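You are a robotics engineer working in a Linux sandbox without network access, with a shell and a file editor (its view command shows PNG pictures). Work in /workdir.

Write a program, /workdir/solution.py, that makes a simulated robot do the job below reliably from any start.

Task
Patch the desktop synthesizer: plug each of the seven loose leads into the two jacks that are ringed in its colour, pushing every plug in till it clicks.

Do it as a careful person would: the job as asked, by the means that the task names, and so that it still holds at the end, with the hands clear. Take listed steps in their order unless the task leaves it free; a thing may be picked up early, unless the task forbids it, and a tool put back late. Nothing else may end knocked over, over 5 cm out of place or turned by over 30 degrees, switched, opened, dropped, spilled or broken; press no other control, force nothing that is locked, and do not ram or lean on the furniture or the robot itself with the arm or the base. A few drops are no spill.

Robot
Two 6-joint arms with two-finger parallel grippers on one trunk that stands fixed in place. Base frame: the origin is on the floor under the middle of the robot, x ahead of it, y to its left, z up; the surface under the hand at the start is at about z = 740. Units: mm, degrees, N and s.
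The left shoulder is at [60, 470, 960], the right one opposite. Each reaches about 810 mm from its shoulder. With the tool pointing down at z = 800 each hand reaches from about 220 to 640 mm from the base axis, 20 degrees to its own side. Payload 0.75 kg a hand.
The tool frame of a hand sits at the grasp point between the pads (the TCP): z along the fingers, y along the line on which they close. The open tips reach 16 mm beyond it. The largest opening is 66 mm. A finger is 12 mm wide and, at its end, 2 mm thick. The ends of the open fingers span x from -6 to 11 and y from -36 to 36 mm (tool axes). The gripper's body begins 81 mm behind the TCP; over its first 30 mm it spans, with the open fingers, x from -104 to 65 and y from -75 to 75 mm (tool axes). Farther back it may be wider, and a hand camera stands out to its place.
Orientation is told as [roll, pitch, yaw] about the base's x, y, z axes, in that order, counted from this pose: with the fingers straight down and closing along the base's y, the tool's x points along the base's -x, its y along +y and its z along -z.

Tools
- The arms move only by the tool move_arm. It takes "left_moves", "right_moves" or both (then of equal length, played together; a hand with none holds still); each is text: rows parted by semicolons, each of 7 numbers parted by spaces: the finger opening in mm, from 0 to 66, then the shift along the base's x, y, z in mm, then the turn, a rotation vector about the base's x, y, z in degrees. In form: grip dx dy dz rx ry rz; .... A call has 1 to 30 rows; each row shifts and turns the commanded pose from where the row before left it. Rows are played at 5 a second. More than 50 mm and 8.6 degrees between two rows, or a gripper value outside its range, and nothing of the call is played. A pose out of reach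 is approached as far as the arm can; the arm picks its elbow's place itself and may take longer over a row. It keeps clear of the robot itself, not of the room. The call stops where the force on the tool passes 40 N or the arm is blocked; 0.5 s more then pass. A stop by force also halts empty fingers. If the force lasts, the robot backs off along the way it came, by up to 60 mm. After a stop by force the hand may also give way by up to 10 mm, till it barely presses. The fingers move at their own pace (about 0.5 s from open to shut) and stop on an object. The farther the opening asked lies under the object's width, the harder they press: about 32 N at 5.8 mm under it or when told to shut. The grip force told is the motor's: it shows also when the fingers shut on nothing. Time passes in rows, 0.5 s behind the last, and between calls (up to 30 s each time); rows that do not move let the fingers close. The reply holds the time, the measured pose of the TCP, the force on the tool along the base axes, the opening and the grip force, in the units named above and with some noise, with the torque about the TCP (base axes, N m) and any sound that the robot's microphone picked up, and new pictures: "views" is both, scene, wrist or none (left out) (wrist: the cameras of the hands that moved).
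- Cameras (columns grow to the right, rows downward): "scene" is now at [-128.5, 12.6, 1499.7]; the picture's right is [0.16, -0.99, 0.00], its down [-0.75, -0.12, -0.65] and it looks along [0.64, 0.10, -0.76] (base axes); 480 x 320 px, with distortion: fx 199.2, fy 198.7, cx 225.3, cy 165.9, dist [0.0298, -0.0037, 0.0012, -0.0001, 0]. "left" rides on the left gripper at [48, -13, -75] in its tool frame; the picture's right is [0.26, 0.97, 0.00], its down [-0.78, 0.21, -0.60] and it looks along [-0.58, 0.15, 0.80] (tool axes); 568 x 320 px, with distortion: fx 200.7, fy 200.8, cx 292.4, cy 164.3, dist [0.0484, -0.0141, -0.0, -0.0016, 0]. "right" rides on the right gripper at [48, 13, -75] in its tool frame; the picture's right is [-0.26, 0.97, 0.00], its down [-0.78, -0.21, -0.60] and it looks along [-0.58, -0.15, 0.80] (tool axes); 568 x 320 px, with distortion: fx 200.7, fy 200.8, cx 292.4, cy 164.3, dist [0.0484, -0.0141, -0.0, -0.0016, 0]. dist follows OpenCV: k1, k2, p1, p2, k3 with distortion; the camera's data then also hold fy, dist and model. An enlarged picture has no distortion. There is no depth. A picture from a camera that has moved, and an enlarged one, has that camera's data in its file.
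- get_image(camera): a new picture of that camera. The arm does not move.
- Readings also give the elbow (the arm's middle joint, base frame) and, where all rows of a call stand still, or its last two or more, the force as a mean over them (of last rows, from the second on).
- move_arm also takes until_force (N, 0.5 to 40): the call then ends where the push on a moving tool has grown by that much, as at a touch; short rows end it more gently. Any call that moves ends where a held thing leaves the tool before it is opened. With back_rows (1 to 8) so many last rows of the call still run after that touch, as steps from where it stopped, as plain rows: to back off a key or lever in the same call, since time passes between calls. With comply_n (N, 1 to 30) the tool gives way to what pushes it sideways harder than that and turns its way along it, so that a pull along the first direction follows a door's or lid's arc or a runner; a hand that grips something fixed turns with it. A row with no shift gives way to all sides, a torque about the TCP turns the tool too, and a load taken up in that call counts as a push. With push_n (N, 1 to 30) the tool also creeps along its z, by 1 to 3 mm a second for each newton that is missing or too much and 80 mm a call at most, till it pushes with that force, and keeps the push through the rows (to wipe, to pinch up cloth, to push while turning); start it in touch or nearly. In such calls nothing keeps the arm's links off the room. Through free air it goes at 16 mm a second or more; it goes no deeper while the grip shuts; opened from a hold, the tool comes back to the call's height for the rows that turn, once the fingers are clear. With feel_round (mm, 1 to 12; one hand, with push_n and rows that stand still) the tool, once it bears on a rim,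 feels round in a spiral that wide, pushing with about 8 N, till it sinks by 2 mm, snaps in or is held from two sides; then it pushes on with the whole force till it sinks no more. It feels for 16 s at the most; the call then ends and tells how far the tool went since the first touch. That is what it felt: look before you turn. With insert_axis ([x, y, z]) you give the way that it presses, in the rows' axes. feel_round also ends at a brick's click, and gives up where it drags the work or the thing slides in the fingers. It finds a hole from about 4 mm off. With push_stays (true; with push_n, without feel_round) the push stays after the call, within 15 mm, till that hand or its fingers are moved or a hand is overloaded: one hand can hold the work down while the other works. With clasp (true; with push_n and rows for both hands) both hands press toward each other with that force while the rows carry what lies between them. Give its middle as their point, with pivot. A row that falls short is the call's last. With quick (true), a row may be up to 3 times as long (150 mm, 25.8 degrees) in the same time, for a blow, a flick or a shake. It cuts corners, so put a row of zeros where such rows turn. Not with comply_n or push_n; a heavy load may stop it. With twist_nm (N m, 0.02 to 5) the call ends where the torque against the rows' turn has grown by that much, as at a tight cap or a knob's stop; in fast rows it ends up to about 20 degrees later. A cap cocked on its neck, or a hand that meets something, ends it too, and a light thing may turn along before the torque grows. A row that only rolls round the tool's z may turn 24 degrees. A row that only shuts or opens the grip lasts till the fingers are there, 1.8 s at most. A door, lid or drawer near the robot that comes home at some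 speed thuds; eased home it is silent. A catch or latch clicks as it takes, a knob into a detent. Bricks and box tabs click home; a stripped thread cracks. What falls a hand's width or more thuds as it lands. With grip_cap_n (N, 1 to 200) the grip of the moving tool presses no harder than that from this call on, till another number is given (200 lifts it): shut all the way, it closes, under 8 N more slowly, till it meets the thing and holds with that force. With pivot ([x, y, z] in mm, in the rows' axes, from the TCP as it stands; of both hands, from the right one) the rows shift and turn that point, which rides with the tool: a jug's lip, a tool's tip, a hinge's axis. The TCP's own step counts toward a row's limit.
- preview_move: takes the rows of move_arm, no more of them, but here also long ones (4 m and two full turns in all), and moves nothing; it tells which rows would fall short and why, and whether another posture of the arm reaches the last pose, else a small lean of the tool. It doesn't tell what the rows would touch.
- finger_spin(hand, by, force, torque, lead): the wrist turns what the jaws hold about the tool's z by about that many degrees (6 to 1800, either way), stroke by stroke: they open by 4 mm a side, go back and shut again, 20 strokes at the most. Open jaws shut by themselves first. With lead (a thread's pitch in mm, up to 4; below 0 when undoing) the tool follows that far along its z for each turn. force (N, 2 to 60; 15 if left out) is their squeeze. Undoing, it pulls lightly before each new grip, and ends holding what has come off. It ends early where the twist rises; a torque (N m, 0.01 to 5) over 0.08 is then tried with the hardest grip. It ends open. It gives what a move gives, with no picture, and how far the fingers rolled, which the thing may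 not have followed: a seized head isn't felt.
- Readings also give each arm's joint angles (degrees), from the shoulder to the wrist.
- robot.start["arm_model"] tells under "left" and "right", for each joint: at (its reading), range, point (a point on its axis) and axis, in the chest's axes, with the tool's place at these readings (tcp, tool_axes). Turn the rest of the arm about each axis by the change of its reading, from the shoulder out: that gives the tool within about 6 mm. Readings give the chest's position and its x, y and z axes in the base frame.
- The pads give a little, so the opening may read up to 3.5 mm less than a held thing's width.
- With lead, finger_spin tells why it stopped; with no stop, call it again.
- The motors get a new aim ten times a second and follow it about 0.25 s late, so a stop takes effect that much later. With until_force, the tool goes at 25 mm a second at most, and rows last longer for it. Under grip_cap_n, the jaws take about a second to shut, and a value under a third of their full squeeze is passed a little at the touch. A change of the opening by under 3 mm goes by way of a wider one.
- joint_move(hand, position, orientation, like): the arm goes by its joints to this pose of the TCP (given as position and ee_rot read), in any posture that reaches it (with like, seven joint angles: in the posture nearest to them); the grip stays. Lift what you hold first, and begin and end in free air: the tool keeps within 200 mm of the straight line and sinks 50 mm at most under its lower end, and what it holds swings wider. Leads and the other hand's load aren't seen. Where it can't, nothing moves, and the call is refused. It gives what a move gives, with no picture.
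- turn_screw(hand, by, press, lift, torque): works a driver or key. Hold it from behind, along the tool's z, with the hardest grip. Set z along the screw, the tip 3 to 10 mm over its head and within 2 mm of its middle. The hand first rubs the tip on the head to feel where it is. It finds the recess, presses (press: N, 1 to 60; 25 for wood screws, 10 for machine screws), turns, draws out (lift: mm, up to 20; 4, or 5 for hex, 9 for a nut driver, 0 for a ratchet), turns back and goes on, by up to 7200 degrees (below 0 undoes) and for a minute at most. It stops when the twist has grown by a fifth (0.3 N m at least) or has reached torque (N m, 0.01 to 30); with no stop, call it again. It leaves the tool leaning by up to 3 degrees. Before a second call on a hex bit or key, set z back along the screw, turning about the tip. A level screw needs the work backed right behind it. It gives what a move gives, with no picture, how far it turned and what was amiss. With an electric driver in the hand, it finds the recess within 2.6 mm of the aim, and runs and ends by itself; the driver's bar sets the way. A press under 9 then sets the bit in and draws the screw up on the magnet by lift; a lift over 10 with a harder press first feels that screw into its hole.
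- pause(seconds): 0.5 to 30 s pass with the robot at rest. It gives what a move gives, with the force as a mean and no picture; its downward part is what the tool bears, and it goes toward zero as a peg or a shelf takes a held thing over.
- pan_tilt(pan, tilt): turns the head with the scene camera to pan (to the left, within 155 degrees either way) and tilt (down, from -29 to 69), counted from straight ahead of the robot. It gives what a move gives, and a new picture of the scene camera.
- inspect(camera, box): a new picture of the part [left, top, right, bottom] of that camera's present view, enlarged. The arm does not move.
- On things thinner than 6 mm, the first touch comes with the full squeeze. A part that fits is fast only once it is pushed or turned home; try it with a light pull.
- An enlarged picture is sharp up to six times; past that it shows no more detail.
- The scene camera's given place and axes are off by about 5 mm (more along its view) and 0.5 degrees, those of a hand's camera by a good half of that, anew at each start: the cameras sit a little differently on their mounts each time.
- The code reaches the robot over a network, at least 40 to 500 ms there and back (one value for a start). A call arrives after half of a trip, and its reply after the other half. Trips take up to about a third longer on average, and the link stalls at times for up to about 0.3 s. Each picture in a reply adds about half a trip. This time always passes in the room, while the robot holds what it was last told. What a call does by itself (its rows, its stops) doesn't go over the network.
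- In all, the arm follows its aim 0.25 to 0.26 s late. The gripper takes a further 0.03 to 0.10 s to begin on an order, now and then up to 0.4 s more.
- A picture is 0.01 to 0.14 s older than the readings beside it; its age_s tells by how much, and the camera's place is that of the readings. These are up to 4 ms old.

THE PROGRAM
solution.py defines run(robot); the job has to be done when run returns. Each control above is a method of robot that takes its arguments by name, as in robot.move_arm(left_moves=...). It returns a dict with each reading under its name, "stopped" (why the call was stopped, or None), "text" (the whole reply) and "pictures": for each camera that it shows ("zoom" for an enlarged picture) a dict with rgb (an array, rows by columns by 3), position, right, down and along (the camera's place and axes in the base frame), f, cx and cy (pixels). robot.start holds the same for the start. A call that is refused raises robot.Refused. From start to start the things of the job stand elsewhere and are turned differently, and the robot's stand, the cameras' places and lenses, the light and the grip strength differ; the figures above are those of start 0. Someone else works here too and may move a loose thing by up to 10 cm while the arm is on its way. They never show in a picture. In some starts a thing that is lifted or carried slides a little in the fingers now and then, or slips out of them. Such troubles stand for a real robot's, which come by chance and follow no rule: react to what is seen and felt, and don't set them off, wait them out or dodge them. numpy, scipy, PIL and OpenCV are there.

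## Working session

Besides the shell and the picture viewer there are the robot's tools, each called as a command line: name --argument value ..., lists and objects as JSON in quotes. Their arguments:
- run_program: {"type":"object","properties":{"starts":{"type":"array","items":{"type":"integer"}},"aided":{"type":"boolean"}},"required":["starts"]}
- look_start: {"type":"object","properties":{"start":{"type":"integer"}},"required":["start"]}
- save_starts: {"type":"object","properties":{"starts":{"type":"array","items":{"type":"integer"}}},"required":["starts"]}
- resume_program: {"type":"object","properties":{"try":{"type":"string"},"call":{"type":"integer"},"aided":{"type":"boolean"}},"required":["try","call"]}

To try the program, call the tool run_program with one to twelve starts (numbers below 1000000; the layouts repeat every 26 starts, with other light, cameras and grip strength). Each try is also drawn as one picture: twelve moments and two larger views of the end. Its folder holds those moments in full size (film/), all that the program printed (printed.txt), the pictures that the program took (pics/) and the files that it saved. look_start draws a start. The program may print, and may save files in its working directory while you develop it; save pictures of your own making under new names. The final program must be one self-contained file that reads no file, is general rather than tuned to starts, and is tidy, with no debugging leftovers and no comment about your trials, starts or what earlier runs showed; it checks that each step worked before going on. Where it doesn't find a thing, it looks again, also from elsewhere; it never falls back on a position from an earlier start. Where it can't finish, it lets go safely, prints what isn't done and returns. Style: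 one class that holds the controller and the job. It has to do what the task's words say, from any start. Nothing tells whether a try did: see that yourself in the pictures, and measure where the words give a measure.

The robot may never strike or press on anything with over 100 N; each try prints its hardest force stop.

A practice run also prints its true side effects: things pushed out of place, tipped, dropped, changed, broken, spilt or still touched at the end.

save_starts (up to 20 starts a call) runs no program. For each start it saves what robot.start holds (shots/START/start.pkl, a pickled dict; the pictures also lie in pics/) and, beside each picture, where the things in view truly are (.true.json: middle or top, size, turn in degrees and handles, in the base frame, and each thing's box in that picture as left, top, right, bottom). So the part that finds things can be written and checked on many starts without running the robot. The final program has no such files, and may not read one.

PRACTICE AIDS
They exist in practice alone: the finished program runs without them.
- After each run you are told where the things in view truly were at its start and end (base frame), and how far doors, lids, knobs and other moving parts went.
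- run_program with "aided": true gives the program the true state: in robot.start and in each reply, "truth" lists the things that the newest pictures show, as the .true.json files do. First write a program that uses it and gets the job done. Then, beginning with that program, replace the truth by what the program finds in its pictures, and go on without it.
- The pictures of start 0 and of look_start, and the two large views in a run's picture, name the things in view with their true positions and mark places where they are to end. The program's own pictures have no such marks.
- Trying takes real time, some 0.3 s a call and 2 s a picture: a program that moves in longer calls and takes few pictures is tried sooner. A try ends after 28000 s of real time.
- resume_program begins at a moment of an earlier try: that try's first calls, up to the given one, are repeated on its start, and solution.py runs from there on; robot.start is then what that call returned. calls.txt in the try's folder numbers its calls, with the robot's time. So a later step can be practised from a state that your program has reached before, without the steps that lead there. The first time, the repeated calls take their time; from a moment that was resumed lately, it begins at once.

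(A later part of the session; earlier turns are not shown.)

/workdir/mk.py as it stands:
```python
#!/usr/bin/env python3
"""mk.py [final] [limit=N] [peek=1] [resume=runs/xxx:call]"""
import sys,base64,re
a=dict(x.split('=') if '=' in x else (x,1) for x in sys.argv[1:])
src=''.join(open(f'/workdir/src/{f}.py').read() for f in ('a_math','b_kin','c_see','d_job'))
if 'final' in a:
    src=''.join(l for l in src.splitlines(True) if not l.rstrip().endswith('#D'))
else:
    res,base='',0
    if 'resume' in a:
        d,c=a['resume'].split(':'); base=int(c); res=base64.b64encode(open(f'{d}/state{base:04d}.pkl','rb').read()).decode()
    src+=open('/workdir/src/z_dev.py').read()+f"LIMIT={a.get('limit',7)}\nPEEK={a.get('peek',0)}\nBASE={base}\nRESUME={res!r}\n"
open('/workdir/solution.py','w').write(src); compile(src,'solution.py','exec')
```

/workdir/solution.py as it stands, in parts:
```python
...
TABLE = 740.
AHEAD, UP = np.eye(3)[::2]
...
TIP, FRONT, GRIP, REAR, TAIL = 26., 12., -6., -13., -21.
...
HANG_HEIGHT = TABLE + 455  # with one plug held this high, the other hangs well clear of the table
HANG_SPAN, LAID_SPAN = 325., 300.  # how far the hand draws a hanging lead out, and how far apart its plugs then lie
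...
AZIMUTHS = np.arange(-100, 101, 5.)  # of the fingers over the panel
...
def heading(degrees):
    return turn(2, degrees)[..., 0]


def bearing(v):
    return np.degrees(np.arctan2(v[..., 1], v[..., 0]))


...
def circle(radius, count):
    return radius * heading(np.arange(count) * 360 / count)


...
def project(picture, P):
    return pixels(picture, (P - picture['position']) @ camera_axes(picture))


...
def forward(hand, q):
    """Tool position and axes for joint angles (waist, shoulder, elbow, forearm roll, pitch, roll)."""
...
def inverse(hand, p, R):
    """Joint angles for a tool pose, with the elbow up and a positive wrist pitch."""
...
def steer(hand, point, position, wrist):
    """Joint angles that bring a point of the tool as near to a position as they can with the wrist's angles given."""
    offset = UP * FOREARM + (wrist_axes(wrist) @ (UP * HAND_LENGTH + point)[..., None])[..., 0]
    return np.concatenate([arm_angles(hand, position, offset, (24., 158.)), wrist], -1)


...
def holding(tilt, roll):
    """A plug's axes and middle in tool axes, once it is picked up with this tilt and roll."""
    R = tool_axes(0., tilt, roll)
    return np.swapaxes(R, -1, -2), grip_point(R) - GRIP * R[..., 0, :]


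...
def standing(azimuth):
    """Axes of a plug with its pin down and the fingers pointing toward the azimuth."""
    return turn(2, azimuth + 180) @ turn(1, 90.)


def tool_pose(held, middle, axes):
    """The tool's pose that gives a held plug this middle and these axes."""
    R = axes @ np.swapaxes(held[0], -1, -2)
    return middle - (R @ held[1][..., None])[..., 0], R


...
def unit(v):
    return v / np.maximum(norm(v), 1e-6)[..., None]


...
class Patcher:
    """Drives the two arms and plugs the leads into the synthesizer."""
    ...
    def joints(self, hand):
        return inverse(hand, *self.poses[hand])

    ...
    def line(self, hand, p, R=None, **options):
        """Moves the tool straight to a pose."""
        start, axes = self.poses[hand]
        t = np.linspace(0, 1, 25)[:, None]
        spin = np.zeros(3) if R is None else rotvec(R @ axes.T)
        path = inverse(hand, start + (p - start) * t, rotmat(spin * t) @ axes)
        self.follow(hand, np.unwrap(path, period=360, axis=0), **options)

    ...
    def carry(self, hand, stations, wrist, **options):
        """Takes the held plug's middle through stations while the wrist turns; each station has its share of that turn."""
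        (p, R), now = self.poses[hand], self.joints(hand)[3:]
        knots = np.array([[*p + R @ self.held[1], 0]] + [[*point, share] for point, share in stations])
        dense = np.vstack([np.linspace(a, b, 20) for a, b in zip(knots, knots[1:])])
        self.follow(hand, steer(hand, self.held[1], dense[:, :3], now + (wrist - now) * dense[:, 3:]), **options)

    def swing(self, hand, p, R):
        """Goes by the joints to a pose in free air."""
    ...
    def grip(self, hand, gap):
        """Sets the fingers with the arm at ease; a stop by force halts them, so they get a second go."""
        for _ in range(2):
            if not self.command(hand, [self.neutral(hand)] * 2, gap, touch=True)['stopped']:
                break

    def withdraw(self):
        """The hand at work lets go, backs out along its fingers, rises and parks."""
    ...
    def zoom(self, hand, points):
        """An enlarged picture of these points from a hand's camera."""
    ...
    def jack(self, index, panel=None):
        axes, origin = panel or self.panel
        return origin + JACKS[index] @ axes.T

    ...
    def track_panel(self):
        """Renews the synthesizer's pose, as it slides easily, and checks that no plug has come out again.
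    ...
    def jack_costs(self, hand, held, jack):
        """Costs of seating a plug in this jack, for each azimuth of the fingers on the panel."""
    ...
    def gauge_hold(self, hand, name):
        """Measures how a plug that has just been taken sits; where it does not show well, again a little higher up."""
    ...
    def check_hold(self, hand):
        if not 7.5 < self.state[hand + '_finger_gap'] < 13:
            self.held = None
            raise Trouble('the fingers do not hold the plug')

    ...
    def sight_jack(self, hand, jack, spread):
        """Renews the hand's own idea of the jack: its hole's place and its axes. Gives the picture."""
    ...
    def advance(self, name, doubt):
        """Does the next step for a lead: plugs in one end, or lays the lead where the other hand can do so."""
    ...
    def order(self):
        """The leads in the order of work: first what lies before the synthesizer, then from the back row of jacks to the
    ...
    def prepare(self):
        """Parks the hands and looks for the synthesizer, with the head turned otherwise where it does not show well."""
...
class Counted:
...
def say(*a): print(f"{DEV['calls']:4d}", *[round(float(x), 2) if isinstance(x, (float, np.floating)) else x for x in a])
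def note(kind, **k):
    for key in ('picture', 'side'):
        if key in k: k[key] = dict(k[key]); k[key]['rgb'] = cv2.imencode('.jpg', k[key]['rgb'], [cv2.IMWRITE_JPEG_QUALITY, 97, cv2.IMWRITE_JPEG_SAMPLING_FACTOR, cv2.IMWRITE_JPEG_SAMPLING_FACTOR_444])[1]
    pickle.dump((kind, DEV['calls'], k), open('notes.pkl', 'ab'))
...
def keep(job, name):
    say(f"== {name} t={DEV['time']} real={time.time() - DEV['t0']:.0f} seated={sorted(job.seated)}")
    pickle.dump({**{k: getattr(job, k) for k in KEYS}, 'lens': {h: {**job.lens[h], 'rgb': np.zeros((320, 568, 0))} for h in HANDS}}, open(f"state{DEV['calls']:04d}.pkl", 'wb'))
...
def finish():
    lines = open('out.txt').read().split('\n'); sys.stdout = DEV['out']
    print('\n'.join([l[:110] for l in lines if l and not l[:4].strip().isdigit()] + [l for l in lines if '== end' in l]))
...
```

View /workdir/tmp/a.png

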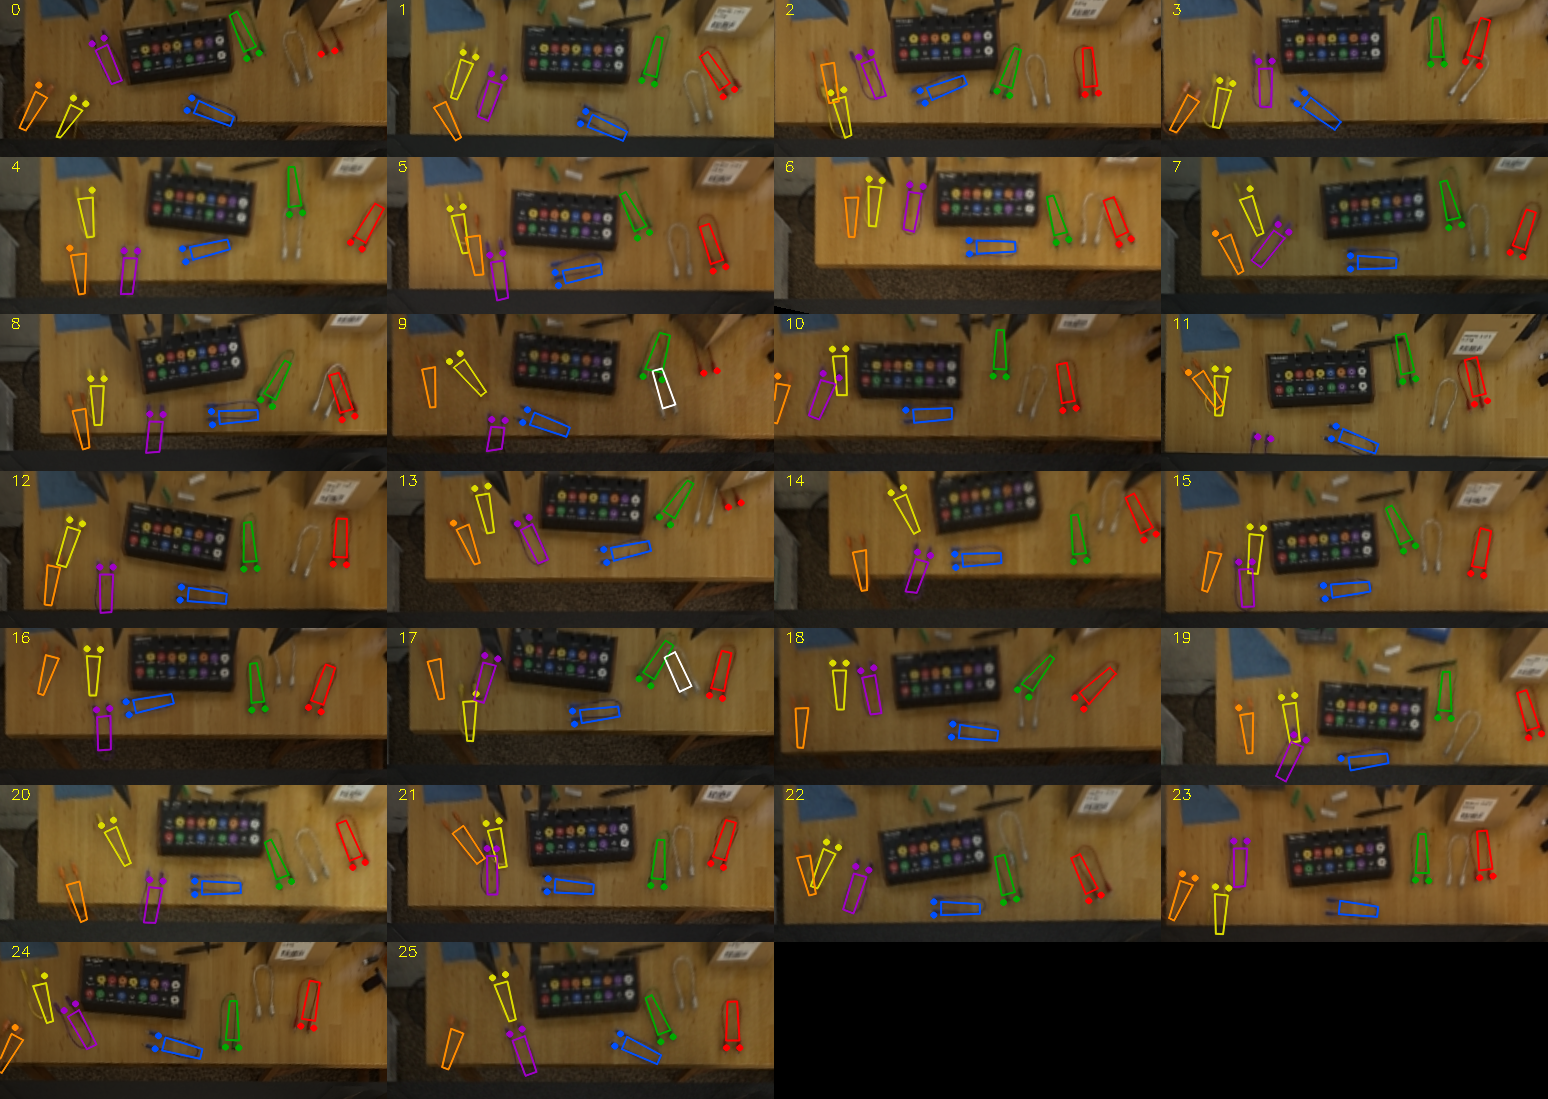

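```bash
cd /workdir; mkdir -p exp; cat > exp/e29.py <<'E'

def truth_of(reply, name):
    return [(np.array(t['centre']), t.get('yaw'), t.get('tilt')) for t in reply.get('truth', []) if t['name'] == f'{name} jack plug']

class Exp(Patcher):
    def calibrate(self, hand): pass

    def look(self, name, tag, point, z):
        uv = project(self.scene, point)
        size, tile = np.array(self.scene['rgb'].shape[1::-1]), np.array([96, 64])
        corner = np.clip(uv - tile / 2, 0, size - tile)
        reply = self.robot.inspect(camera='scene', box=np.r_[corner, corner + tile].astype(int).tolist())
        picture = dict(reply['pictures']['zoom'])
        p, R = self.poses[self.busy]
        middle = p + R @ self.held[1] if self.held else p
        T = truth_of(reply, name)
        note('look', picture=picture, tag=tag, name=name, truth=T, middle=middle, axes=R @ self.held[0] if self.held else R, palette=self.palette, point=point, offset=self.offset[self.busy].copy(), panel=self.panel)
        say('  LOOK', tag, 'held', middle, 'want', point, 'truth', T)
        return T

    def plug_in(self, hand, name, jack):
        self.gauge_hold(hand, name)
        sign = 1 if hand == 'left' else -1
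        wrist0 = self.joints(hand)[3:]
        trials = [(13, 120), (12, 118), (4, 112), (3, 105), (6, 108), (15, 116)] if hand == 'left' else [(13, -120), (14, -118), (4, -112), (5, -105), (2, -108), (11, -116)]
        for j, direction in trials[:self.count]:
            azimuth = AZIMUTHS[self.jack_costs(hand, self.held, j).argmin()]
            self.socket = self.panel[0], self.panel[1] + self.offset[hand]
            hole, axes = self.jack(j, self.socket), self.panel[0] @ standing(azimuth)
            hover = lambda offset: tool_pose(self.held, hole + offset - TIP * axes[:, 0], axes)
            spot = np.r_[(self.jack(j) + 245 * heading(direction + bearing(self.panel[0][:, 0])))[:2], TABLE]
            say(' TRIAL', j, direction, 'jack', self.jack(j), 'spot', spot)
            p, R = self.poses[hand]
            start = p + R @ self.held[1]
            over = spot + self.offset[hand]
            self.carry(hand, [(np.r_[start[:2], HANG_HEIGHT], 1)], wrist0, speed=22., ease=4.)
            self.carry(hand, [(np.r_[over[:2], HANG_HEIGHT], 0), (np.r_[over[:2], TABLE + 365], 0)], wrist0, speed=28., ease=5.5, tolerance=35.)
            T = self.look(name, 'hang', spot + 60 * UP, 0)
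            low = min(T, key=lambda t: t[0][2])[0] if T else None
            if low is not None and low[2] < 900:
                over = over + (spot - low) * [1, 1, 0]
            self.carry(hand, [(np.r_[over[:2], TABLE + 335], 0)], wrist0, speed=12., ease=3.)
            self.look(name, 'low', spot + 30 * UP, 0)
            goal = hole + (42 + TIP) * UP + 65 * axes[:, 2]
            a = np.r_[over[:2], TABLE + 335]
            st = [(a + (goal - a) * [s, s, t], w) for s, t, w in ((0.03, 0.12, 0), (0.15, 0.27, 0.1), (0.45, 0.45, 0.4), (0.8, 0.7, 0.8), (1, 1, 1))]
            self.carry(hand, st, inverse(hand, *hover(36 * UP))[3:], speed=24., tolerance=18.)
            self.look(name, 'goal', spot, 0)
            self.line(hand, *hover(9 * UP), speed=20., tolerance=14.)
            self.look(name, 'hover', spot, 0)
            self.zoom(hand, hole + circle(90, 8))
            self.check_hold(hand)
            if j != trials[self.count - 1][0]:
                self.line(hand, *hover(60 * UP), speed=30.)
        p, R = self.poses[hand]
        self.line(hand, p + 40 * UP)
        self.gauge_hold = lambda *a: None
        Patcher.plug_in(self, hand, name, j)
        del self.gauge_hold
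        self.withdraw()
        self.busy = hand
        self.look(name, 'seated', spot, 0)
        self.unplug(hand, name, j, azimuth)

    def unplug(self, hand, name, jack, azimuth):
        def pose(distance):
            p, R = tool_pose(self.held, self.hole + (TIP - 14) * UP, self.socket[0] @ standing(azimuth))
            return p + unit(UP - R[:, 2]) * distance, R
        self.track_panel()
        self.busy, self.held, self.facets = hand, holding(40., 180.), None
        self.socket = self.panel[0], self.panel[1] + self.offset[hand]
        self.hole = self.jack(jack, self.socket)
        p, R = pose(110)
        self.swing(hand, *forward(hand, steer(hand, np.zeros(3), np.r_[p[:2], 1000.], inverse(hand, p, R)[3:])))
        for distance, spread in ((75, (10., 2.5)), (35, (3., 1.))):
            self.line(hand, *pose(distance), gap=22., speed=25., tolerance=14.)
            self.sight_jack(hand, jack, spread)
        self.line(hand, *pose(0), speed=12., tolerance=10.)
        self.sight_jack(hand, jack, (3., 1.))
        self.grip(hand, 0.)
        say('   gap', self.state[hand + '_finger_gap'])
        self.check_hold(hand)
        self.sight_jack(hand, jack, (3., 1.))
        p, R = self.poses[hand]
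        for k in range(1, 9):
            self.line(hand, p + 3.5 * k * UP, R, speed=6., touch=True)
            self.sight_jack(hand, jack, (3., 1.))
        self.line(hand, p + 80 * UP, R, speed=20.)
        self.gauge_hold(hand, name)
        self.gauge_hold = lambda *a: None
        Patcher.plug_in(self, hand, name, jack)
        del self.gauge_hold

    def lay_out(self, hand, name, place, wrist):
        p, R = self.poses[hand]
        start = p + R @ self.held[1]
        over = np.r_[(place.middle - HANG_SPAN * heading(place.yaw))[:2], HANG_HEIGHT]
        self.carry(hand, [(np.r_[start[:2], HANG_HEIGHT], 0)], wrist, speed=22., ease=4.)
        self.carry(hand, [(over, 1), (over - 90 * UP, 1)], wrist, speed=28., ease=5.5, tolerance=35.)
        self.look(name, 'layhang', np.r_[over[:2], TABLE + 60], 0)
        self.carry(hand, [(over - UP * 135, 0), (place.middle + UP * 30, 0)], wrist, speed=25.)

    def run(self):
        self.prepare()
        self.order()
        self.count = 6
        try:
            self.advance('blue', False)
        except Trouble as t:
            print('TROUBLE', t)
        self.track_panel()
        keep(self, 'end')

def run(robot):
    robot = Counted(robot)
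    Exp(robot).run()
    finish()
E
./mk.py && cat exp/e29.py >> solution.py
```

```text
(no output)
```

run_program --starts '[31,45,37,29]' --aided true

```text
start 31: the program crashed; ended at 33 s after 36 calls; force stops 1, the hardest at 40 N; side effects: voice blue b is still touched; voice blue lead is still touched; picture: runs/029_start31/film.png
truly, at the start (base frame, mm): red bay lead middle [388.0, -447.0, 744.0]; red jack plug middle [312.0, -495.0, 745.0], turned 162.0 degrees; red jack plug middle [299.0, -457.0, 745.0], turned 176.0 degrees; yellow bay lead middle [404.0, 297.0, 751.0]; yellow jack plug middle [486.0, 332.0, 745.0], turned -22.0 degrees; yellow jack plug middle [492.0, 293.0, 745.0], turned -41.0 degrees; green bay lead middle [485.0, -210.0, 750.0]; green jack plug middle [415.0, -266.0, 745.0], turned 173.0 degrees; green jack plug middle [398.0, -230.0, 745.0], turned 174.0 degrees; blue bay lead middle [296.0, -73.0, 744.0]; blue jack plug middle [256.0, 7.0, 745.0], turned 66.0 degrees; blue jack plug middle [295.0, 17.0, 745.0], turned 79.0 degrees; purple bay lead middle [263.0, 182.0, 743.0]; purple jack plug middle [347.0, 213.0, 745.0], turned -6.0 degrees; purple jack plug middle [353.0, 174.0, 745.0], turned 4.0 degrees; orange bay lead middle [338.0, 253.0, 748.0]
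truly, at the end (base frame, mm): red bay lead middle [388.0, -447.0, 744.0]; red jack plug middle [312.0, -495.0, 745.0], turned 162.0 degrees; red jack plug middle [299.0, -457.0, 745.0], turned 176.0 degrees; yellow bay lead middle [404.0, 297.0, 751.0]; yellow jack plug middle [486.0, 332.0, 745.0], turned -22.0 degrees; yellow jack plug middle [492.0, 293.0, 745.0], turned -41.0 degrees; green bay lead middle [485.0, -210.0, 750.0]; green jack plug middle [415.0, -266.0, 745.0], turned 173.0 degrees; green jack plug middle [398.0, -230.0, 745.0], turned 174.0 degrees; blue bay lead middle [257.0, 26.0, 743.0]; purple bay lead middle [263.0, 182.0, 743.0]; purple jack plug middle [347.0, 213.0, 745.0], turned -6.0 degrees; purple jack plug middle [353.0, 174.0, 745.0], turned 4.0 degrees; orange bay lead middle [338.0, 253.0, 748.0]; orange jack plug middle [421.0, 289.0, 745.0], turned -81.0 degrees; orange jack plug middle [428.0, 245.0, 745.0], turned -34.0 degrees
Traceback (most recent call last):
  File "solution.py", line 1595, in run
    Exp(robot).run()
    ~~~~~~~~~~~~~~^^
  File "solution.py", line 1591, in run
    keep(self, 'end')
    ~~~~^^^^^^^^^^^^^
  File "solution.py", line 1466, in keep
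    pickle.dump({**{k: getattr(job, k) for k in KEYS}, 'lens': {h: {**job.lens[h], 'rgb': np.zeros((320, 568, 0))} for h in HANDS}}, open(f"state{DEV['calls']:04d}.pkl", 'wb'))
                       ~~~~~~~^^^^^^^^
AttributeError: 'Exp' object has no attribute 'names'

start 45: the program crashed; ended at 54 s after 44 calls; force stops 0; side effects: voice blue b is still touched; picture: runs/029_start45/film.png
truly, at the start (base frame, mm): red bay lead middle [402.0, -575.0, 744.0]; red jack plug middle [324.0, -620.0, 745.0], turned 160.0 degrees; red jack plug middle [312.0, -581.0, 745.0], turned 173.0 degrees; yellow bay lead middle [349.0, 127.0, 743.0]; yellow jack plug middle [433.0, 160.0, 745.0], turned -10.0 degrees; yellow jack plug middle [439.0, 120.0, 745.0], turned -6.0 degrees; green bay lead middle [458.0, -333.0, 750.0]; green jack plug middle [370.0, -349.0, 745.0], turned 151.0 degrees; green jack plug middle [372.0, -309.0, 745.0], turned 155.0 degrees; blue bay lead middle [243.0, -109.0, 744.0]; blue jack plug middle [250.0, -19.0, 745.0], turned 74.0 degrees; purple bay lead middle [233.0, 140.0, 743.0]; purple jack plug middle [321.0, 123.0, 745.0], turned -46.0 degrees; purple jack plug middle [305.0, 86.0, 745.0], turned -34.0 degrees; orange bay lead middle [318.0, 258.0, 751.0]; orange jack plug middle [402.0, 288.0, 745.0], turned -19.0 degrees
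truly, at the end (base frame, mm): red bay lead middle [402.0, -575.0, 744.0]; red jack plug middle [324.0, -620.0, 745.0], turned 160.0 degrees; yellow bay lead middle [349.0, 127.0, 743.0]; yellow jack plug middle [433.0, 160.0, 745.0], turned -10.0 degrees; yellow jack plug middle [439.0, 120.0, 745.0], turned -6.0 degrees; green bay lead middle [458.0, -333.0, 750.0]; green jack plug middle [370.0, -349.0, 745.0], turned 151.0 degrees; green jack plug middle [372.0, -309.0, 745.0], turned 155.0 degrees; blue bay lead middle [333.0, -285.0, 778.0]; blue jack plug middle [440.0, -187.0, 757.0], turned -113.0 degrees; blue jack plug middle [232.0, -401.0, 773.0], turned 133.0 degrees; purple bay lead middle [233.0, 140.0, 743.0]; purple jack plug middle [321.0, 123.0, 745.0], turned -46.0 degrees; purple jack plug middle [305.0, 86.0, 745.0], turned -34.0 degrees; orange bay lead middle [318.0, 258.0, 751.0]; orange jack plug middle [402.0, 288.0, 745.0], turned -19.0 degrees
Traceback (most recent call last):
  File "solution.py", line 1595, in run
    Exp(robot).run()
    ~~~~~~~~~~~~~~^^
  File "solution.py", line 1591, in run
    keep(self, 'end')
    ~~~~^^^^^^^^^^^^^
  File "solution.py", line 1466, in keep
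    pickle.dump({**{k: getattr(job, k) for k in KEYS}, 'lens': {h: {**job.lens[h], 'rgb': np.zeros((320, 568, 0))} for h in HANDS}}, open(f"state{DEV['calls']:04d}.pkl", 'wb'))
                       ~~~~~~~^^^^^^^^
AttributeError: 'Exp' object has no attribute 'names'

start 37: the program crashed; ended at 246 s after 179 calls; force stops 0; side effects: none; picture: runs/029_start37/film.png
truly, at the start (base frame, mm): red bay lead middle [461.0, -419.0, 743.0]; red jack plug middle [381.0, -458.0, 745.0], turned 165.0 degrees; red jack plug middle [371.0, -420.0, 745.0], turned 178.0 degrees; yellow bay lead middle [389.0, 345.0, 750.0]; yellow jack plug middle [477.0, 359.0, 745.0], turned -39.0 degrees; yellow jack plug middle [475.0, 319.0, 745.0], turned -35.0 degrees; green bay lead middle [529.0, -207.0, 743.0]; green jack plug middle [447.0, -243.0, 745.0], turned 164.0 degrees; green jack plug middle [439.0, -204.0, 745.0], turned 168.0 degrees; blue bay lead middle [255.0, -79.0, 744.0]; blue jack plug middle [267.0, 10.0, 745.0], turned 32.0 degrees; blue jack plug middle [305.0, -4.0, 745.0], turned 45.0 degrees; purple jack plug middle [273.0, 231.0, 745.0], turned 171.0 degrees; purple jack plug middle [267.0, 192.0, 745.0], turned 173.0 degrees; orange bay lead middle [406.0, 373.0, 748.0]; orange jack plug middle [466.0, 439.0, 745.0], turned 0.0 degrees
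truly, at the end (base frame, mm): red bay lead middle [461.0, -419.0, 743.0]; red jack plug middle [381.0, -458.0, 745.0], turned 165.0 degrees; red jack plug middle [371.0, -420.0, 745.0], turned 178.0 degrees; yellow bay lead middle [389.0, 345.0, 750.0]; yellow jack plug middle [477.0, 359.0, 745.0], turned -39.0 degrees; yellow jack plug middle [475.0, 319.0, 745.0], turned -35.0 degrees; green bay lead middle [529.0, -207.0, 743.0]; green jack plug middle [447.0, -243.0, 745.0], turned 164.0 degrees; green jack plug middle [439.0, -204.0, 745.0], turned 168.0 degrees; blue bay lead middle [422.0, 23.0, 793.0]; blue jack plug middle [317.0, -49.0, 754.0], turned 101.0 degrees; blue jack plug middle [427.0, 88.0, 792.0], turned 32.0 degrees; purple jack plug middle [273.0, 231.0, 745.0], turned 171.0 degrees; purple jack plug middle [267.0, 192.0, 745.0], turned 173.0 degrees; orange bay lead middle [406.0, 373.0, 748.0]; orange jack plug middle [466.0, 439.0, 745.0], turned 0.0 degrees
Traceback (most recent call last):
  File "solution.py", line 1595, in run
    Exp(robot).run()
    ~~~~~~~~~~~~~~^^
  File "solution.py", line 1591, in run
    keep(self, 'end')
    ~~~~^^^^^^^^^^^^^
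  File "solution.py", line 1466, in keep
    pickle.dump({**{k: getattr(job, k) for k in KEYS}, 'lens': {h: {**job.lens[h], 'rgb': np.zeros((320, 568, 0))} for h in HANDS}}, open(f"state{DEV['calls']:04d}.pkl", 'wb'))
                       ~~~~~~~^^^^^^^^
AttributeError: 'Exp' object has no attribute 'names'

start 29: the program crashed; ended at 177 s after 154 calls; force stops 0; side effects: voice blue b is still touched; picture: runs/029_start29/film.png
truly, at the start (base frame, mm): red bay lead middle [535.0, -437.0, 743.0]; red jack plug middle [444.0, -434.0, 746.0], turned -15.0 degrees; red jack plug middle [456.0, -392.0, 745.0], turned 151.0 degrees; yellow bay lead middle [310.0, 345.0, 750.0]; yellow jack plug middle [400.0, 345.0, 745.0], turned -46.0 degrees; yellow jack plug middle [391.0, 306.0, 745.0], turned -43.0 degrees; green bay lead middle [536.0, -307.0, 750.0]; green jack plug middle [449.0, -329.0, 745.0], turned 148.0 degrees; green jack plug middle [449.0, -289.0, 745.0], turned 150.0 degrees; blue bay lead middle [294.0, 31.0, 744.0]; blue jack plug middle [362.0, 90.0, 745.0], turned 29.0 degrees; purple bay lead middle [370.0, 207.0, 743.0]; purple jack plug middle [457.0, 228.0, 745.0], turned -21.0 degrees; purple jack plug middle [458.0, 188.0, 745.0], turned -9.0 degrees; orange bay lead middle [291.0, 458.0, 745.0]; orange jack plug middle [376.0, 429.0, 745.0], turned -68.0 degrees
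truly, at the end (base frame, mm): red bay lead middle [535.0, -437.0, 743.0]; red jack plug middle [444.0, -434.0, 746.0], turned -15.0 degrees; red jack plug middle [456.0, -392.0, 745.0], turned 151.0 degrees; yellow bay lead middle [310.0, 345.0, 750.0]; yellow jack plug middle [400.0, 345.0, 745.0], turned -46.0 degrees; yellow jack plug middle [391.0, 306.0, 745.0], turned -43.0 degrees; green bay lead middle [536.0, -307.0, 750.0]; green jack plug middle [449.0, -329.0, 745.0], turned 148.0 degrees; green jack plug middle [449.0, -289.0, 745.0], turned 150.0 degrees; blue bay lead middle [416.0, -30.0, 780.0]; blue jack plug middle [475.0, -59.0, 795.0], turned -60.0 degrees; purple bay lead middle [371.0, 200.0, 743.0]; purple jack plug middle [457.0, 228.0, 745.0], turned -18.0 degrees; purple jack plug middle [458.0, 187.0, 745.0], turned 1.0 degrees; orange bay lead middle [291.0, 458.0, 745.0]; orange jack plug middle [376.0, 429.0, 745.0], turned -68.0 degrees
Traceback (most recent call last):
  File "solution.py", line 1595, in run
    Exp(robot).run()
    ~~~~~~~~~~~~~~^^
  File "solution.py", line 1591, in run
    keep(self, 'end')
    ~~~~^^^^^^^^^^^^^
  File "solution.py", line 1466, in keep
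    pickle.dump({**{k: getattr(job, k) for k in KEYS}, 'lens': {h: {**job.lens[h], 'rgb': np.zeros((320, 568, 0))} for h in HANDS}}, open(f"state{DEV['calls']:04d}.pkl", 'wb'))
                       ~~~~~~~^^^^^^^^
AttributeError: 'Exp' object has no attribute 'names'
```

```bash
cd /workdir; for s in 31 45; do echo "#### $s"; sed 's/array(//g' runs/029_start$s/out.txt | grep -v seen | cut -c1-230; done
```

```text
#### 31
   5 panel [388. -24. 783.] -3.0 {0: 'red', 1: 'green', 3: 'blue', 5: 'green', 6: 'purple', 8: 'white', 10: 'yellow', 11: 'red', 12: 'orange', 13: 'yellow', 14: 'blue', 15: 'orange', 16: 'purple', 17: 'white'}
  15   track [-3.3  0.9  0. ] [0. 0. 0.] 582
  15   EMPTY []
  16  PLAN 1.91 left (292,5)@100 [  0. 180.   0. -12.] jack 14 via (291,107)@87 [  0. 180.   0.   0.]  | pick 0.4 reach 0.0 travel 0.0 lay 0.0 turn 0.2 bare 0.1 move 0.5 pass 1.9 seat 0.3
  18     miss [-1.5 -0.4  0.2] [-63.3  38.6  80.1  -0.   61.1  28.5] [-4.2, 9.5, 2.0]
  20    spot [295.2  21.5 745.9] 109.59 pitch -19.75 agree 0.82 mount [ 1.8 -0.2  0.9]
  21     miss [ 0.8 -1.2  0.4] [-62.5  43.6  78.3   0.   57.9  19.9] [-3.2, 6.2, 2.8]
  23    spot [297.2  21.7 747.2] 110.5 pitch -14.02 agree 0.76 mount [ 3.  -1.2 -1.4]
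  23    exact [ 0.8 -0.4  0.7] pitch 17.1 count 62
  23    offset [ 5.8 17.5  3. ]
  24     miss [0.7 0.5 0.6] [-62.3  48.   73.9   0.1  58.4  20.1] [-7.2, 11.4, 4.8]
  25    gap 10.5
  26     miss [ 0.5  0.8 -0.3] [-57.2  31.4  99.8  -0.1  48.7  35.8] [-3.8, 5.8, 0.9]
  27     miss [-2.8  3.1 -2.7] [-57.5  35.  100.2   0.1  45.6  35.4] [-1.2, 3.5, 3.4]
  28     miss [-0.7 -0.5  3.3] [-57.5  35.4  99.6   0.1  45.3  35.5] [-6.7, 8.8, 11.3]
  29    STOP stopped in row 2 (left hand): the force on the tool passed its limit at 40 N (the readings
  31     miss [ 0.3 -0.3 -0.6] [-65.7  59.1  61.3  17.5  95.6  23.3] [-4.3, 10.3, 3.3]
  32    spot [277.7 118.6 749.6] 82.93 pitch -13.59 agree 0.39 mount [ 3.  -1.2 -1.4]
  32    exact [ 0.3  1.1 -5.7] pitch 4.35 count 21
  33     miss [ 5.5 -0.6  0.7] [-66.6  57.1  65.5  17.1  93.3  21.5] [8.0, -11.3, -0.6]
  34    gap 2.5
TROUBLE the fingers do not hold the plug
  36   track [ 0. -0.  0.] [-0.  0.  0.] 459
  36   EMPTY []
  36 == end t=32.6 real=137 seated=[]
#### 45
   6 panel [ 344. -102.  783.] -4.5 {0: 'red', 1: 'green', 3: 'blue', 5: 'green', 6: 'purple', 8: 'white', 10: 'yellow', 11: 'red', 12: 'orange', 13: 'yellow', 14: 'blue', 15: 'orange', 16: 'purple', 17: 'white'}
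  17   track [-3.6 -0.2  0. ] [ 0.1 -0.   0.8] 538
  17   EMPTY []
  26  PLAN 26.11 right (246,-16)@100 [  0.   0.  12. -12.] jack None via (236,-396)@-139 [  0.   0. -12.   0.] HANG | pick 2.5 reach 0.0 travel 0.8 lay 5.6 turn 36.3 bare 2.0 move 4.8 pass 10.4 seat 0.1
  28     miss [-0.2 -0.9 -0.8] [ 60.8  36.3  85.7  12.1  64.2 -32.8] [-5.1, -8.9, 2.0]
  30    spot [248.8 -22.5 749.3] 100.7 pitch 12.05 agree 0.95 mount [-1.8  0.6 -0.5]
  31     miss [-0.7 -0.7 -0.6] [ 61.6  41.7  82.5  12.2  62.  -33.4] [-4.1, -7.7, 1.7]
  33    spot [249.3 -23.5 750.2] 100.44 pitch 13.82 agree 0.95 mount [-1.8  0.6 -0.5]
  33    exact [ 2.5 -0.3 -3.7] pitch 1.43 count 87
  33    offset [ 3.3 -5.6  0.9]
  34     miss [-0.2 -1.7  3.2] [ 62.2  46.   78.8  12.3  61.6 -33.5] [-4.2, -14.8, 9.8]
  35    gap 9.2
  36     miss [-3.2  0.6  2.7] [ 62.5  -2.   76.2  12.4  61.6 -33.5] [-0.4, 0.1, -4.0]
  38     miss [ 0.5 -0.9  3. ] [ 29.8  -2.9  98.6  19.9  32.4 132.3] [0.7, 0.2, 3.6]
  39   LOOK layhang held [ 482.5 -185.2 1108.1] want [ 482.  -184.4  800. ] truth [([ 460., -133.,  858.]), -58.0, 7), ([ 482., -186., 1104.]), 80.0, 44)]
  40     miss [-1.8 -0.   0.2] [ 10.6   4.9 150.4  20.   32.4 132.7] [2.1, 1.2, 3.2]
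  41     miss [-2.8 -0.6 24.3] [ 10.6   5.3 150.5  20.1  32.  132.6] [1.2, 0.0, 1.7]
  41 TEXT time: 52.6 | left_position: [358.4, 470.1, 1034.3] | left_ee_rot: [-0.2, -8.9, 0.2] | left_ft_force: [1.7, -0.7, -0.1] | left_wrist_torque: [0.02, 0.03, 0.06] | left_finger_gap: 66.0 | left_grip_force: 0.0 | left_joint a
TROUBLE the hand is held back
  44   track [-0. -0.  0.] [ 0.1 -0.   0. ] 544
  44   EMPTY []
  44 == end t=52.6 real=219 seated=[]
```

```bash
cd /workdir; for s in 37 29; do echo "#### $s"; sed 's/array(//g' runs/029_start$s/out.txt | grep "LOOK\|TRIAL\|TROUBLE\|PLAN\|gap\|TEXT" | sed 's/  */ /g' | cut -c1-200; done; sed 's/array(//g' runs/029_start37/out.txt | grep -A75 "LOOK seated" | cut -c1-160
```

```text
#### 37
 21 PLAN 1.66 right (292,-6)@70 [ 25. 180. 12. 0.] jack 14 via (293,123)@94 [ 25. 180. 0. 0.] HANG | pick 0.3 reach 0.0 travel 0.0 lay 0.0 turn 0.0 bare 0.0 move 0.5 pass 1.8 seat 0.3
 30 gap 9.1
 33 LOOK layhang held [ 316. -199. 1108.2] want [ 316.4 -197.6 800. ] truth [([ 302., -179., 831.]), 48.0, 15), ([ 317., -198., 1112.]), 5.0, 109)]
 41 gap 10.6
 42 TRIAL 13 -120 jack [420.9 32. 783. ] spot [ 313.2 -188.1 740. ]
 45 LOOK hang held [ 314.2 -186.3 1108.5] want [ 313.2 -188.1 800. ] truth [([ 305., -258., 830.]), 68.0, 7), ([ 320., -193., 1116.]), 22.0, 107)]
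 47 LOOK low held [ 321.1 -115.7 1076.2] want [ 313.2 -188.1 770. ] truth [([ 308., -204., 803.]), 77.0, 10), ([ 329., -122., 1083.]), 25.0, 102)]
 49 LOOK goal held [366.7 -2.9 848.2] want [ 313.2 -188.1 740. ] truth [([ 331., -163., 752.]), 122.0, 63), ([369., -15., 844.]), 38.0, 8)]
 51 LOOK hover held [422.6 33.1 815.7] want [ 313.2 -188.1 740. ] truth [([ 330., -163., 752.]), 112.0, 62), ([427., 21., 812.]), 36.0, 4)]
 53 TRIAL 14 -118 jack [422.9 2.1 783. ] spot [ 323. -221.6 740. ]
 56 LOOK hang held [ 324.2 -220.6 1108.1] want [ 323. -221.6 800. ] truth [([ 303., -253., 826.]), 61.0, 2), ([ 330., -227., 1114.]), 18.0, 108)]
 58 LOOK low held [ 343.1 -187.3 1076.6] want [ 323. -221.6 770. ] truth [([ 314., -236., 799.]), 64.0, 5), ([ 350., -194., 1084.]), 18.0, 103)]
 60 LOOK goal held [410. -59.6 847. ] want [ 323. -221.6 740. ] truth [([ 353., -195., 748.]), 133.0, 72), ([419., -67., 852.]), 76.0, 5)]
 62 LOOK hover held [423.5 4.6 814.7] want [ 323. -221.6 740. ] truth [([ 353., -195., 748.]), 128.0, 75), ([434., -4., 820.]), 79.0, 1)]
 64 TRIAL 4 -112 jack [379. 29.1 783. ] spot [ 302.9 -203.8 740. ]
 67 LOOK hang held [ 305.6 -203.5 1107.5] want [ 302.9 -203.8 800. ] truth [([ 288., -238., 826.]), 63.0, 2), ([ 311., -210., 1115.]), 22.0, 108)]
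 69 LOOK low held [ 318.2 -167.2 1076.1] want [ 302.9 -203.8 770. ] truth [([ 294., -218., 798.]), 67.0, 5), ([ 325., -174., 1083.]), 22.0, 103)]
 71 LOOK goal held [372.3 -32.9 849.3] want [ 302.9 -203.8 740. ] truth [([ 325., -178., 751.]), 136.0, 65), ([381., -40., 854.]), 81.0, 5)]
 73 LOOK hover held [379.3 31.5 813.9] want [ 302.9 -203.8 740. ] truth [([ 326., -179., 750.]), 125.0, 67), ([391., 24., 819.]), 84.0, 1)]
 75 TRIAL 5 -105 jack [381. -0.8 783. ] spot [ 334. -241.3 740. ]
 78 LOOK hang held [ 336.9 -240.9 1108.7] want [ 334. -241.3 800. ] truth [([ 317., -269., 827.]), 55.0, 1), ([ 343., -248., 1116.]), 15.0, 108)]
 80 LOOK low held [ 352. -210.8 1076.6] want [ 334. -241.3 770. ] truth [([ 323., -255., 798.]), 59.0, 5), ([ 359., -218., 1084.]), 16.0, 104)]
 82 LOOK goal held [325.4 -29.9 848. ] want [ 334. -241.3 740. ] truth [([ 337., -222., 747.]), 150.0, 76), ([328., -43., 843.]), 35.0, 8)]
 84 LOOK hover held [383.7 0.8 815.1] want [ 334. -241.3 740. ] truth [([ 335., -219., 748.]), 146.0, 75), ([388., -13., 811.]), 30.0, 5)]
 86 TRIAL 2 -108 jack [374.9 89. 782.9] spot [ 315.3 -148.7 740. ]
 89 LOOK hang held [ 318. -147.5 1107.6] want [ 315.3 -148.7 800. ] truth [([ 277., -239., 835.]), 76.0, 17), ([ 325., -155., 1115.]), 26.0, 106)]
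 91 LOOK low held [ 355.2 -56.1 1076.4] want [ 315.3 -148.7 770. ] truth [([ 328., -130., 802.]), 78.0, 11), ([ 364., -64., 1084.]), 28.0, 102)]
 93 LOOK goal held [362.6 28.3 847.1] want [ 315.3 -148.7 740. ] truth [([359., -93., 757.]), 110.0, 45), ([371., 21., 851.]), 78.0, 7)]
 95 LOOK hover held [375.2 91. 812.9] want [ 315.3 -148.7 740. ] truth [([360., -94., 757.]), 111.0, 45), ([386., 83., 817.]), 80.0, 2)]
 97 TRIAL 11 -116 jack [416.8 91.8 782.9] spot [ 324.7 -135.2 740. ]
 100 LOOK hang held [ 326.8 -134. 1108.5] want [ 324.7 -135.2 800. ] truth [([ 309., -183., 829.]), 75.0, 4), ([ 334., -141., 1116.]), 28.0, 106)]
 102 LOOK low held [ 340.2 -84.8 1077.7] want [ 324.7 -135.2 770. ] truth [([ 321., -145., 801.]), 78.0, 4), ([ 349., -92., 1085.]), 30.0, 103)]
 104 LOOK goal held [394.1 32.7 848.8] want [ 324.7 -135.2 740. ] truth [([ 349., -122., 757.]), 106.0, 47), ([401., 25., 852.]), 69.0, 8)]
 106 LOOK hover held [417.3 92.7 815.2] want [ 324.7 -135.2 740. ] truth [([ 347., -123., 755.]), 132.0, 53), ([427., 84., 818.]), 71.0, 2)]
 124 LOOK seated held [ 361.7 -468.9 1034.9] want [ 324.7 -135.2 740. ] truth [([333., -95., 754.]), 112.0, 54), ([431., 92., 792.]), 72.0, 1)]
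 138 gap 10.6
#### 29
 20 PLAN 0.92 left (362,87)@50 [ 40. 180. 0. 0.] jack 14 | pick 0.0 trail 0.6 seat [0.3 0.5]
 29 gap 10.1
 30 TRIAL 13 120 jack [481.3 -0.6 783. ] spot [355.2 209.5 740. ]
 33 LOOK hang held [ 355.8 217.1 1105.6] want [355.2 209.5 800. ] truth [([330., 125., 847.]), 44.0, 13), ([ 358., 207., 1110.]), -63.0, 76)]
 35 LOOK low held [ 381.7 302.1 1078.1] want [355.2 209.5 770. ] truth [([351., 223., 817.]), 56.0, 10), ([ 385., 295., 1083.]), -52.0, 78)]
 37 LOOK goal held [462. 70.3 851.4] want [355.2 209.5 740. ] truth [([363., 212., 745.]), 21.0, 89), ([457., 64., 844.]), -79.0, 7)]
 39 LOOK hover held [480.4 7.1 817.6] want [355.2 209.5 740. ] truth [([366., 205., 746.]), 18.0, 85), ([475., 0., 810.]), -83.0, 4)]
 41 TRIAL 12 118 jack [480.8 29.4 783. ] spot [362.1 243.7 740. ]
 44 LOOK hang held [ 362.3 251.7 1106.7] want [362.1 243.7 800. ] truth [([342., 223., 842.]), 1.0, 1), ([ 365., 243., 1111.]), -61.0, 76)]
 46 LOOK low held [ 382.2 273.3 1076.7] want [362.1 243.7 770. ] truth [([351., 234., 810.]), 7.0, 3), ([ 385., 265., 1081.]), -56.0, 78)]
 48 LOOK goal held [420.2 58.2 851. ] want [362.1 243.7 740. ] truth [([365., 211., 745.]), 11.0, 90), ([411., 42., 850.]), -35.0, 4)]
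 50 LOOK hover held [481.5 37.1 817.6] want [362.1 243.7 740. ] truth [([361., 195., 746.]), 8.0, 86), ([472., 20., 816.]), -31.0, 1)]
 52 TRIAL 4 112 jack [439.3 -1.3 783. ] spot [343.7 224.3 740. ]
 55 LOOK hang held [ 342.1 229.7 1107.9] want [343.7 224.3 800. ] truth [([308., 220., 844.]), 36.0, 4), ([ 344., 220., 1113.]), -65.0, 76)]
 57 LOOK low held [ 380.3 237. 1077.1] want [343.7 224.3 770. ] truth [([339., 210., 812.]), 41.0, 4), ([ 382., 228., 1082.]), -59.0, 78)]
 59 LOOK goal held [381.1 34. 853.1] want [343.7 224.3 740. ] truth [([374., 171., 749.]), -10.0, 94), ([371., 18., 852.]), -40.0, 5)]
 61 LOOK hover held [439.4 6.2 818.2] want [343.7 224.3 740. ] truth [([374., 170., 748.]), -1.0, 98), ([428., -10., 817.]), -36.0, 2)]
 63 TRIAL 3 105 jack [438.8 28.7 783. ] spot [371.4 264.2 740. ]
 66 LOOK hang held [ 371.3 273.2 1107.1] want [371.4 264.2 800. ] truth [([348., 262., 843.]), 33.0, 5), ([ 374., 265., 1112.]), -57.0, 76)]
 68 LOOK low held [ 394.1 274.5 1077.8] want [371.4 264.2 770. ] truth [([363., 251., 812.]), 36.0, 3), ([ 397., 266., 1083.]), -54.0, 78)]
 70 LOOK goal held [418.2 97.6 852.8] want [371.4 264.2 740. ] truth [([385., 218., 746.]), -5.0, 90), ([413., 92., 845.]), -102.0, 9)]
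 72 LOOK hover held [436.6 35. 818.5] want [371.4 264.2 740. ] truth [([386., 217., 746.]), -6.0, 90), ([431., 28., 810.]), -105.0, 6)]
 74 TRIAL 6 108 jack [440.3 -61.3 783. ] spot [360.7 170.4 740. ]
 77 LOOK hang held [ 358.7 175.5 1106.5] want [360.7 170.4 800. ] truth [([304., 208., 850.]), 15.0, 17), ([ 360., 165., 1110.]), -102.0, 77)]
 79 LOOK low held [ 417.7 141.1 1075.7] want [360.7 170.4 770. ] truth [([367., 136., 812.]), 19.0, 9), ([ 419., 131., 1079.]), -100.0, 78)]
 81 LOOK goal held [385.1 -21.5 852.3] want [360.7 170.4 740. ] truth [([396., 74., 745.]), -8.0, 90), ([376., -38., 852.]), -66.0, 7)]
 83 LOOK hover held [441.3 -55.2 819. ] want [360.7 170.4 740. ] truth [([396., 74., 745.]), -8.0, 90), ([431., -72., 818.]), -63.0, 3)]
 85 TRIAL 15 116 jack [482.3 -60.6 783. ] spot [371.2 157.8 740. ]
 88 LOOK hang held [ 373.2 166.5 1107.8] want [371.2 157.8 800. ] truth [([349., 154., 842.]), 10.0, 4), ([ 374., 156., 1112.]), -99.0, 77)]
 90 LOOK low held [ 394.6 168.7 1079.8] want [371.2 157.8 770. ] truth [([359., 147., 813.]), 13.0, 3), ([ 396., 159., 1083.]), -105.0, 79)]
 92 LOOK goal held [425.6 -22.6 851.2] want [371.2 157.8 740. ] truth [([378., 110., 745.]), 6.0, 90), ([417., -38., 849.]), -64.0, 9)]
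 94 LOOK hover held [482.3 -54.2 817.4] want [371.2 157.8 740. ] truth [([380., 111., 746.]), 3.0, 90), ([473., -71., 816.]), -61.0, 4)]
 112 LOOK seated held [ 360.9 470. 1034.2] want [371.2 157.8 740. ] truth [([383., 98., 745.]), -5.0, 90), ([480., -61., 792.]), -58.0, 1)]
 126 gap 9.4
 142 TEXT time: 174.6 | left_position: [478.7, -39.0, 809.6] | left_ee_rot: [0.7, -46.1, -27.4] | left_ft_force: [5.1, -8.5, -17.4] | left_wrist_torque: [-0.24, 0.02, -0.06] | left_finger_gap: 9.4 | l
TROUBLE the hand is held back
 124   LOOK seated held [ 361.7 -468.9 1034.9] want [ 324.7 -135.2  740. ] truth [([333., -95., 754.]), 112.0, 54), ([431.,  92., 792.]), 72.0, 1)]
 130   track [-0.   0.1 -0. ] [-0.1  0.  -0.1] 256
 130   EMPTY []
 132     miss [-0.8  0.1 -0.8] [ 53.3  37.   85.5  54.4  14.7 -63.6] [-5.7, -6.0, 4.5]
 133    panel right [-0.7  9.3 -4. ] [-0.8  0.2  2.2] count 129
 133    tip [-15.1 -37.5  56.7] slant 0.95
 134     miss [-1.  -0.6 -0.8] [ 53.7  45.7  76.8  53.5  16.2 -63.9] [-7.0, -8.7, 3.9]
 135    panel right [-1.2 -0.2 -0.6] [-0.8  0.2  2.3] count 213
 135    tip [ -5.7 -13.3  17.6] slant 0.21
 136     miss [-0.5 -0.4 -0.6] [ 54.2  51.8  71.4  54.3  15.5 -64.5] [-6.4, -7.1, 5.3]
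 137    panel right [-0.6  0.2  0.1] [-0.9  0.2  2.1] count 142
 137    tip [  0.4  -0.5 -14.7] slant 0.25
 138    gap 10.6
 139    panel right [-0.3  0.4  0.2] [-0.9  0.1  2.1] count 166
 139    tip [  0.4   0.2 -14.2] slant 0.19
 140     miss [-0.6 -0.9 -3.7] [ 54.4  51.7  71.3  52.1  15.5 -62.3] [4.8, 6.2, -7.6]
 141    panel right [ 0.3 -0.2 -0.2] [-0.9  0.1  2.1] count 143
 141    tip [  0.   -0.1 -14.2] slant 0.51
 142     miss [-0.8 -1.4 -7.3] [ 54.4  51.7  71.3  51.3  15.5 -61.6] [9.7, 14.0, -10.7]
 143    panel right [-0.   0.2 -0.1] [-0.9  0.1  2.1] count 189
 143    tip [ -0.3  -0.5 -14.2] slant 0.77
 144     miss [ -1.3  -2.  -10.4] [ 54.4  51.5  71.4  50.2  15.8 -60.2] [8.5, 13.4, -12.4]
 145    panel right [-0.4  0.  -0.1] [-0.9  0.1  2.2] count 177
 145    tip [ -0.5  -0.8 -14. ] slant 1.02
 146     miss [ -2.3  -3.1 -13.7] [ 54.4  51.3  71.5  49.3  16.4 -59.8] [5.5, 9.9, -11.2]
 147    panel right [-1.  -0.9  0. ] [-0.9  0.1  2.5] count 189
 147    tip [ -0.7  -1.2 -13.7] slant 1.42
 148     miss [ -2.6  -3.8 -16.8] [ 54.3  51.2  71.7  49.4  16.5 -59.3] [8.5, 11.8, -10.9]
 149    panel right [-0.4 -0.2 -0.3] [-1.   0.1  2.5] count 163
 149    tip [ -0.8  -1.2 -13.2] slant 1.59
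 150     miss [ -3.   -4.3 -19.9] [ 54.3  51.1  71.6  47.7  16.9 -57.5] [10.2, 14.9, -14.3]
 151    panel right [-0.5 -0.3  0.2] [-1.   0.   2.7] count 169
 151    tip [ -0.9  -1.5 -12.9] slant 1.96
 152     miss [ -4.   -5.1 -23. ] [ 54.4  50.8  71.7  46.2  17.1 -56.6] [8.0, 12.4, -15.9]
 153    panel right [-1. -1.  0.] [-1.  0.  3.] count 147
 153    tip [ -1.   -1.7 -12.2] slant 2.27
 154     miss [ -3.8  -5.2 -21.4] [ 54.3  50.3  71.6  44.7  17.7 -55.1] [0.2, -0.7, -9.5]
 155    panel right [-0.   0.3 -0.3] [-1.  0.  3.] count 225
 155    tip [-0.9 -1.8 -6. ] slant 2.33
 156    heard pop move_arm
 156     miss [-0.6 -1.2 -7.2] [ 54.3  44.2  70.2  34.3  22.5 -43.2] [-2.0, 0.8, -5.2]
 157    held [-0.7 -0.1  0.5] pitch 7.33 count 61 needed 36 angle 42.65 
 158     miss [-0.8  1.1  1.6] [ 72.7  46.8  64.4 -44.6  53.   78.1] [1.8, 2.4, 2.5]
 159    panel right [11.8  6.6 12.6] [ 1.3 -3.3  1.1] count 408
 159    tip [-74.3 -15.4  36.1] slant 5.24
 159    azimuth 10.0 oblique -43.8 glide [-0.9 -0.2  1. ]
 160     miss [ 1.  -1.  -1.1] [ 69.8  51.   58.6 -48.6  50.9  80.5] [-4.3, -13.0, 1.8]
 161     miss [ 0.7 -0.2  0.1] [ 68.2  55.8  53.4 -48.3  50.   79. ] [-8.2, -14.1, 2.1]
 162     miss [ 1.2 -0.9 -0.1] [ 67.8  56.9  52.2 -48.2  49.8  78.6] [-6.6, -14.8, 2.4]
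 163    panel right [-1.5  2.3  0.6] [ 1.2 -3.3  1.2] count 260
 163    tip [-4.2 -5.   9. ] slant 0.26
 163    held [-0.2 -0.1  1. ] pitch -4.35 count 44 needed 55 angle 47.0 
 164     miss [-2.1  1.9 -0.7] [ 68.1  58.   50.9 -48.2  49.5  78.5] [-5.7, -15.3, 1.8]
 165     miss [ 1.9 -2.1  1.7] [ 67.4  58.2  50.6 -47.8  49.5  78.3] [-5.9, -12.3, 3.1]
 166     miss [0.6 0.4 0.6] [ 67.4  59.9  48.1 -47.5  50.3  77.6] [-9.0, -16.9, 3.6]
 167    push 7 0 [-0.1 -0.2 -7.2] [1.9, 7.1, 8.5]
 168    push 11 0 [ 0.1 -0.2 -9.9] [-2.1, -8.6, 17.3]
 169    heard snap move_arm
 169    push 15 0 [ -0.3  -0.3 -13.7] [3.3, 2.9, 20.6]
 170    push 20 0 [ -0.6   0.  -14.1] [1.6, 0.7, 29.2]
 172     miss [-1.5 -0.  -4.5] [ 68.6  39.6  59.9 -44.5  49.7  78.9] [0.0, -0.6, -5.2]
 179   track [-2.9 -3.4 -0. ] [-0.1  0.   1.1] 249
 179   EMPTY []
 179 == end t=245.0 real=1540 seated=[11]
```

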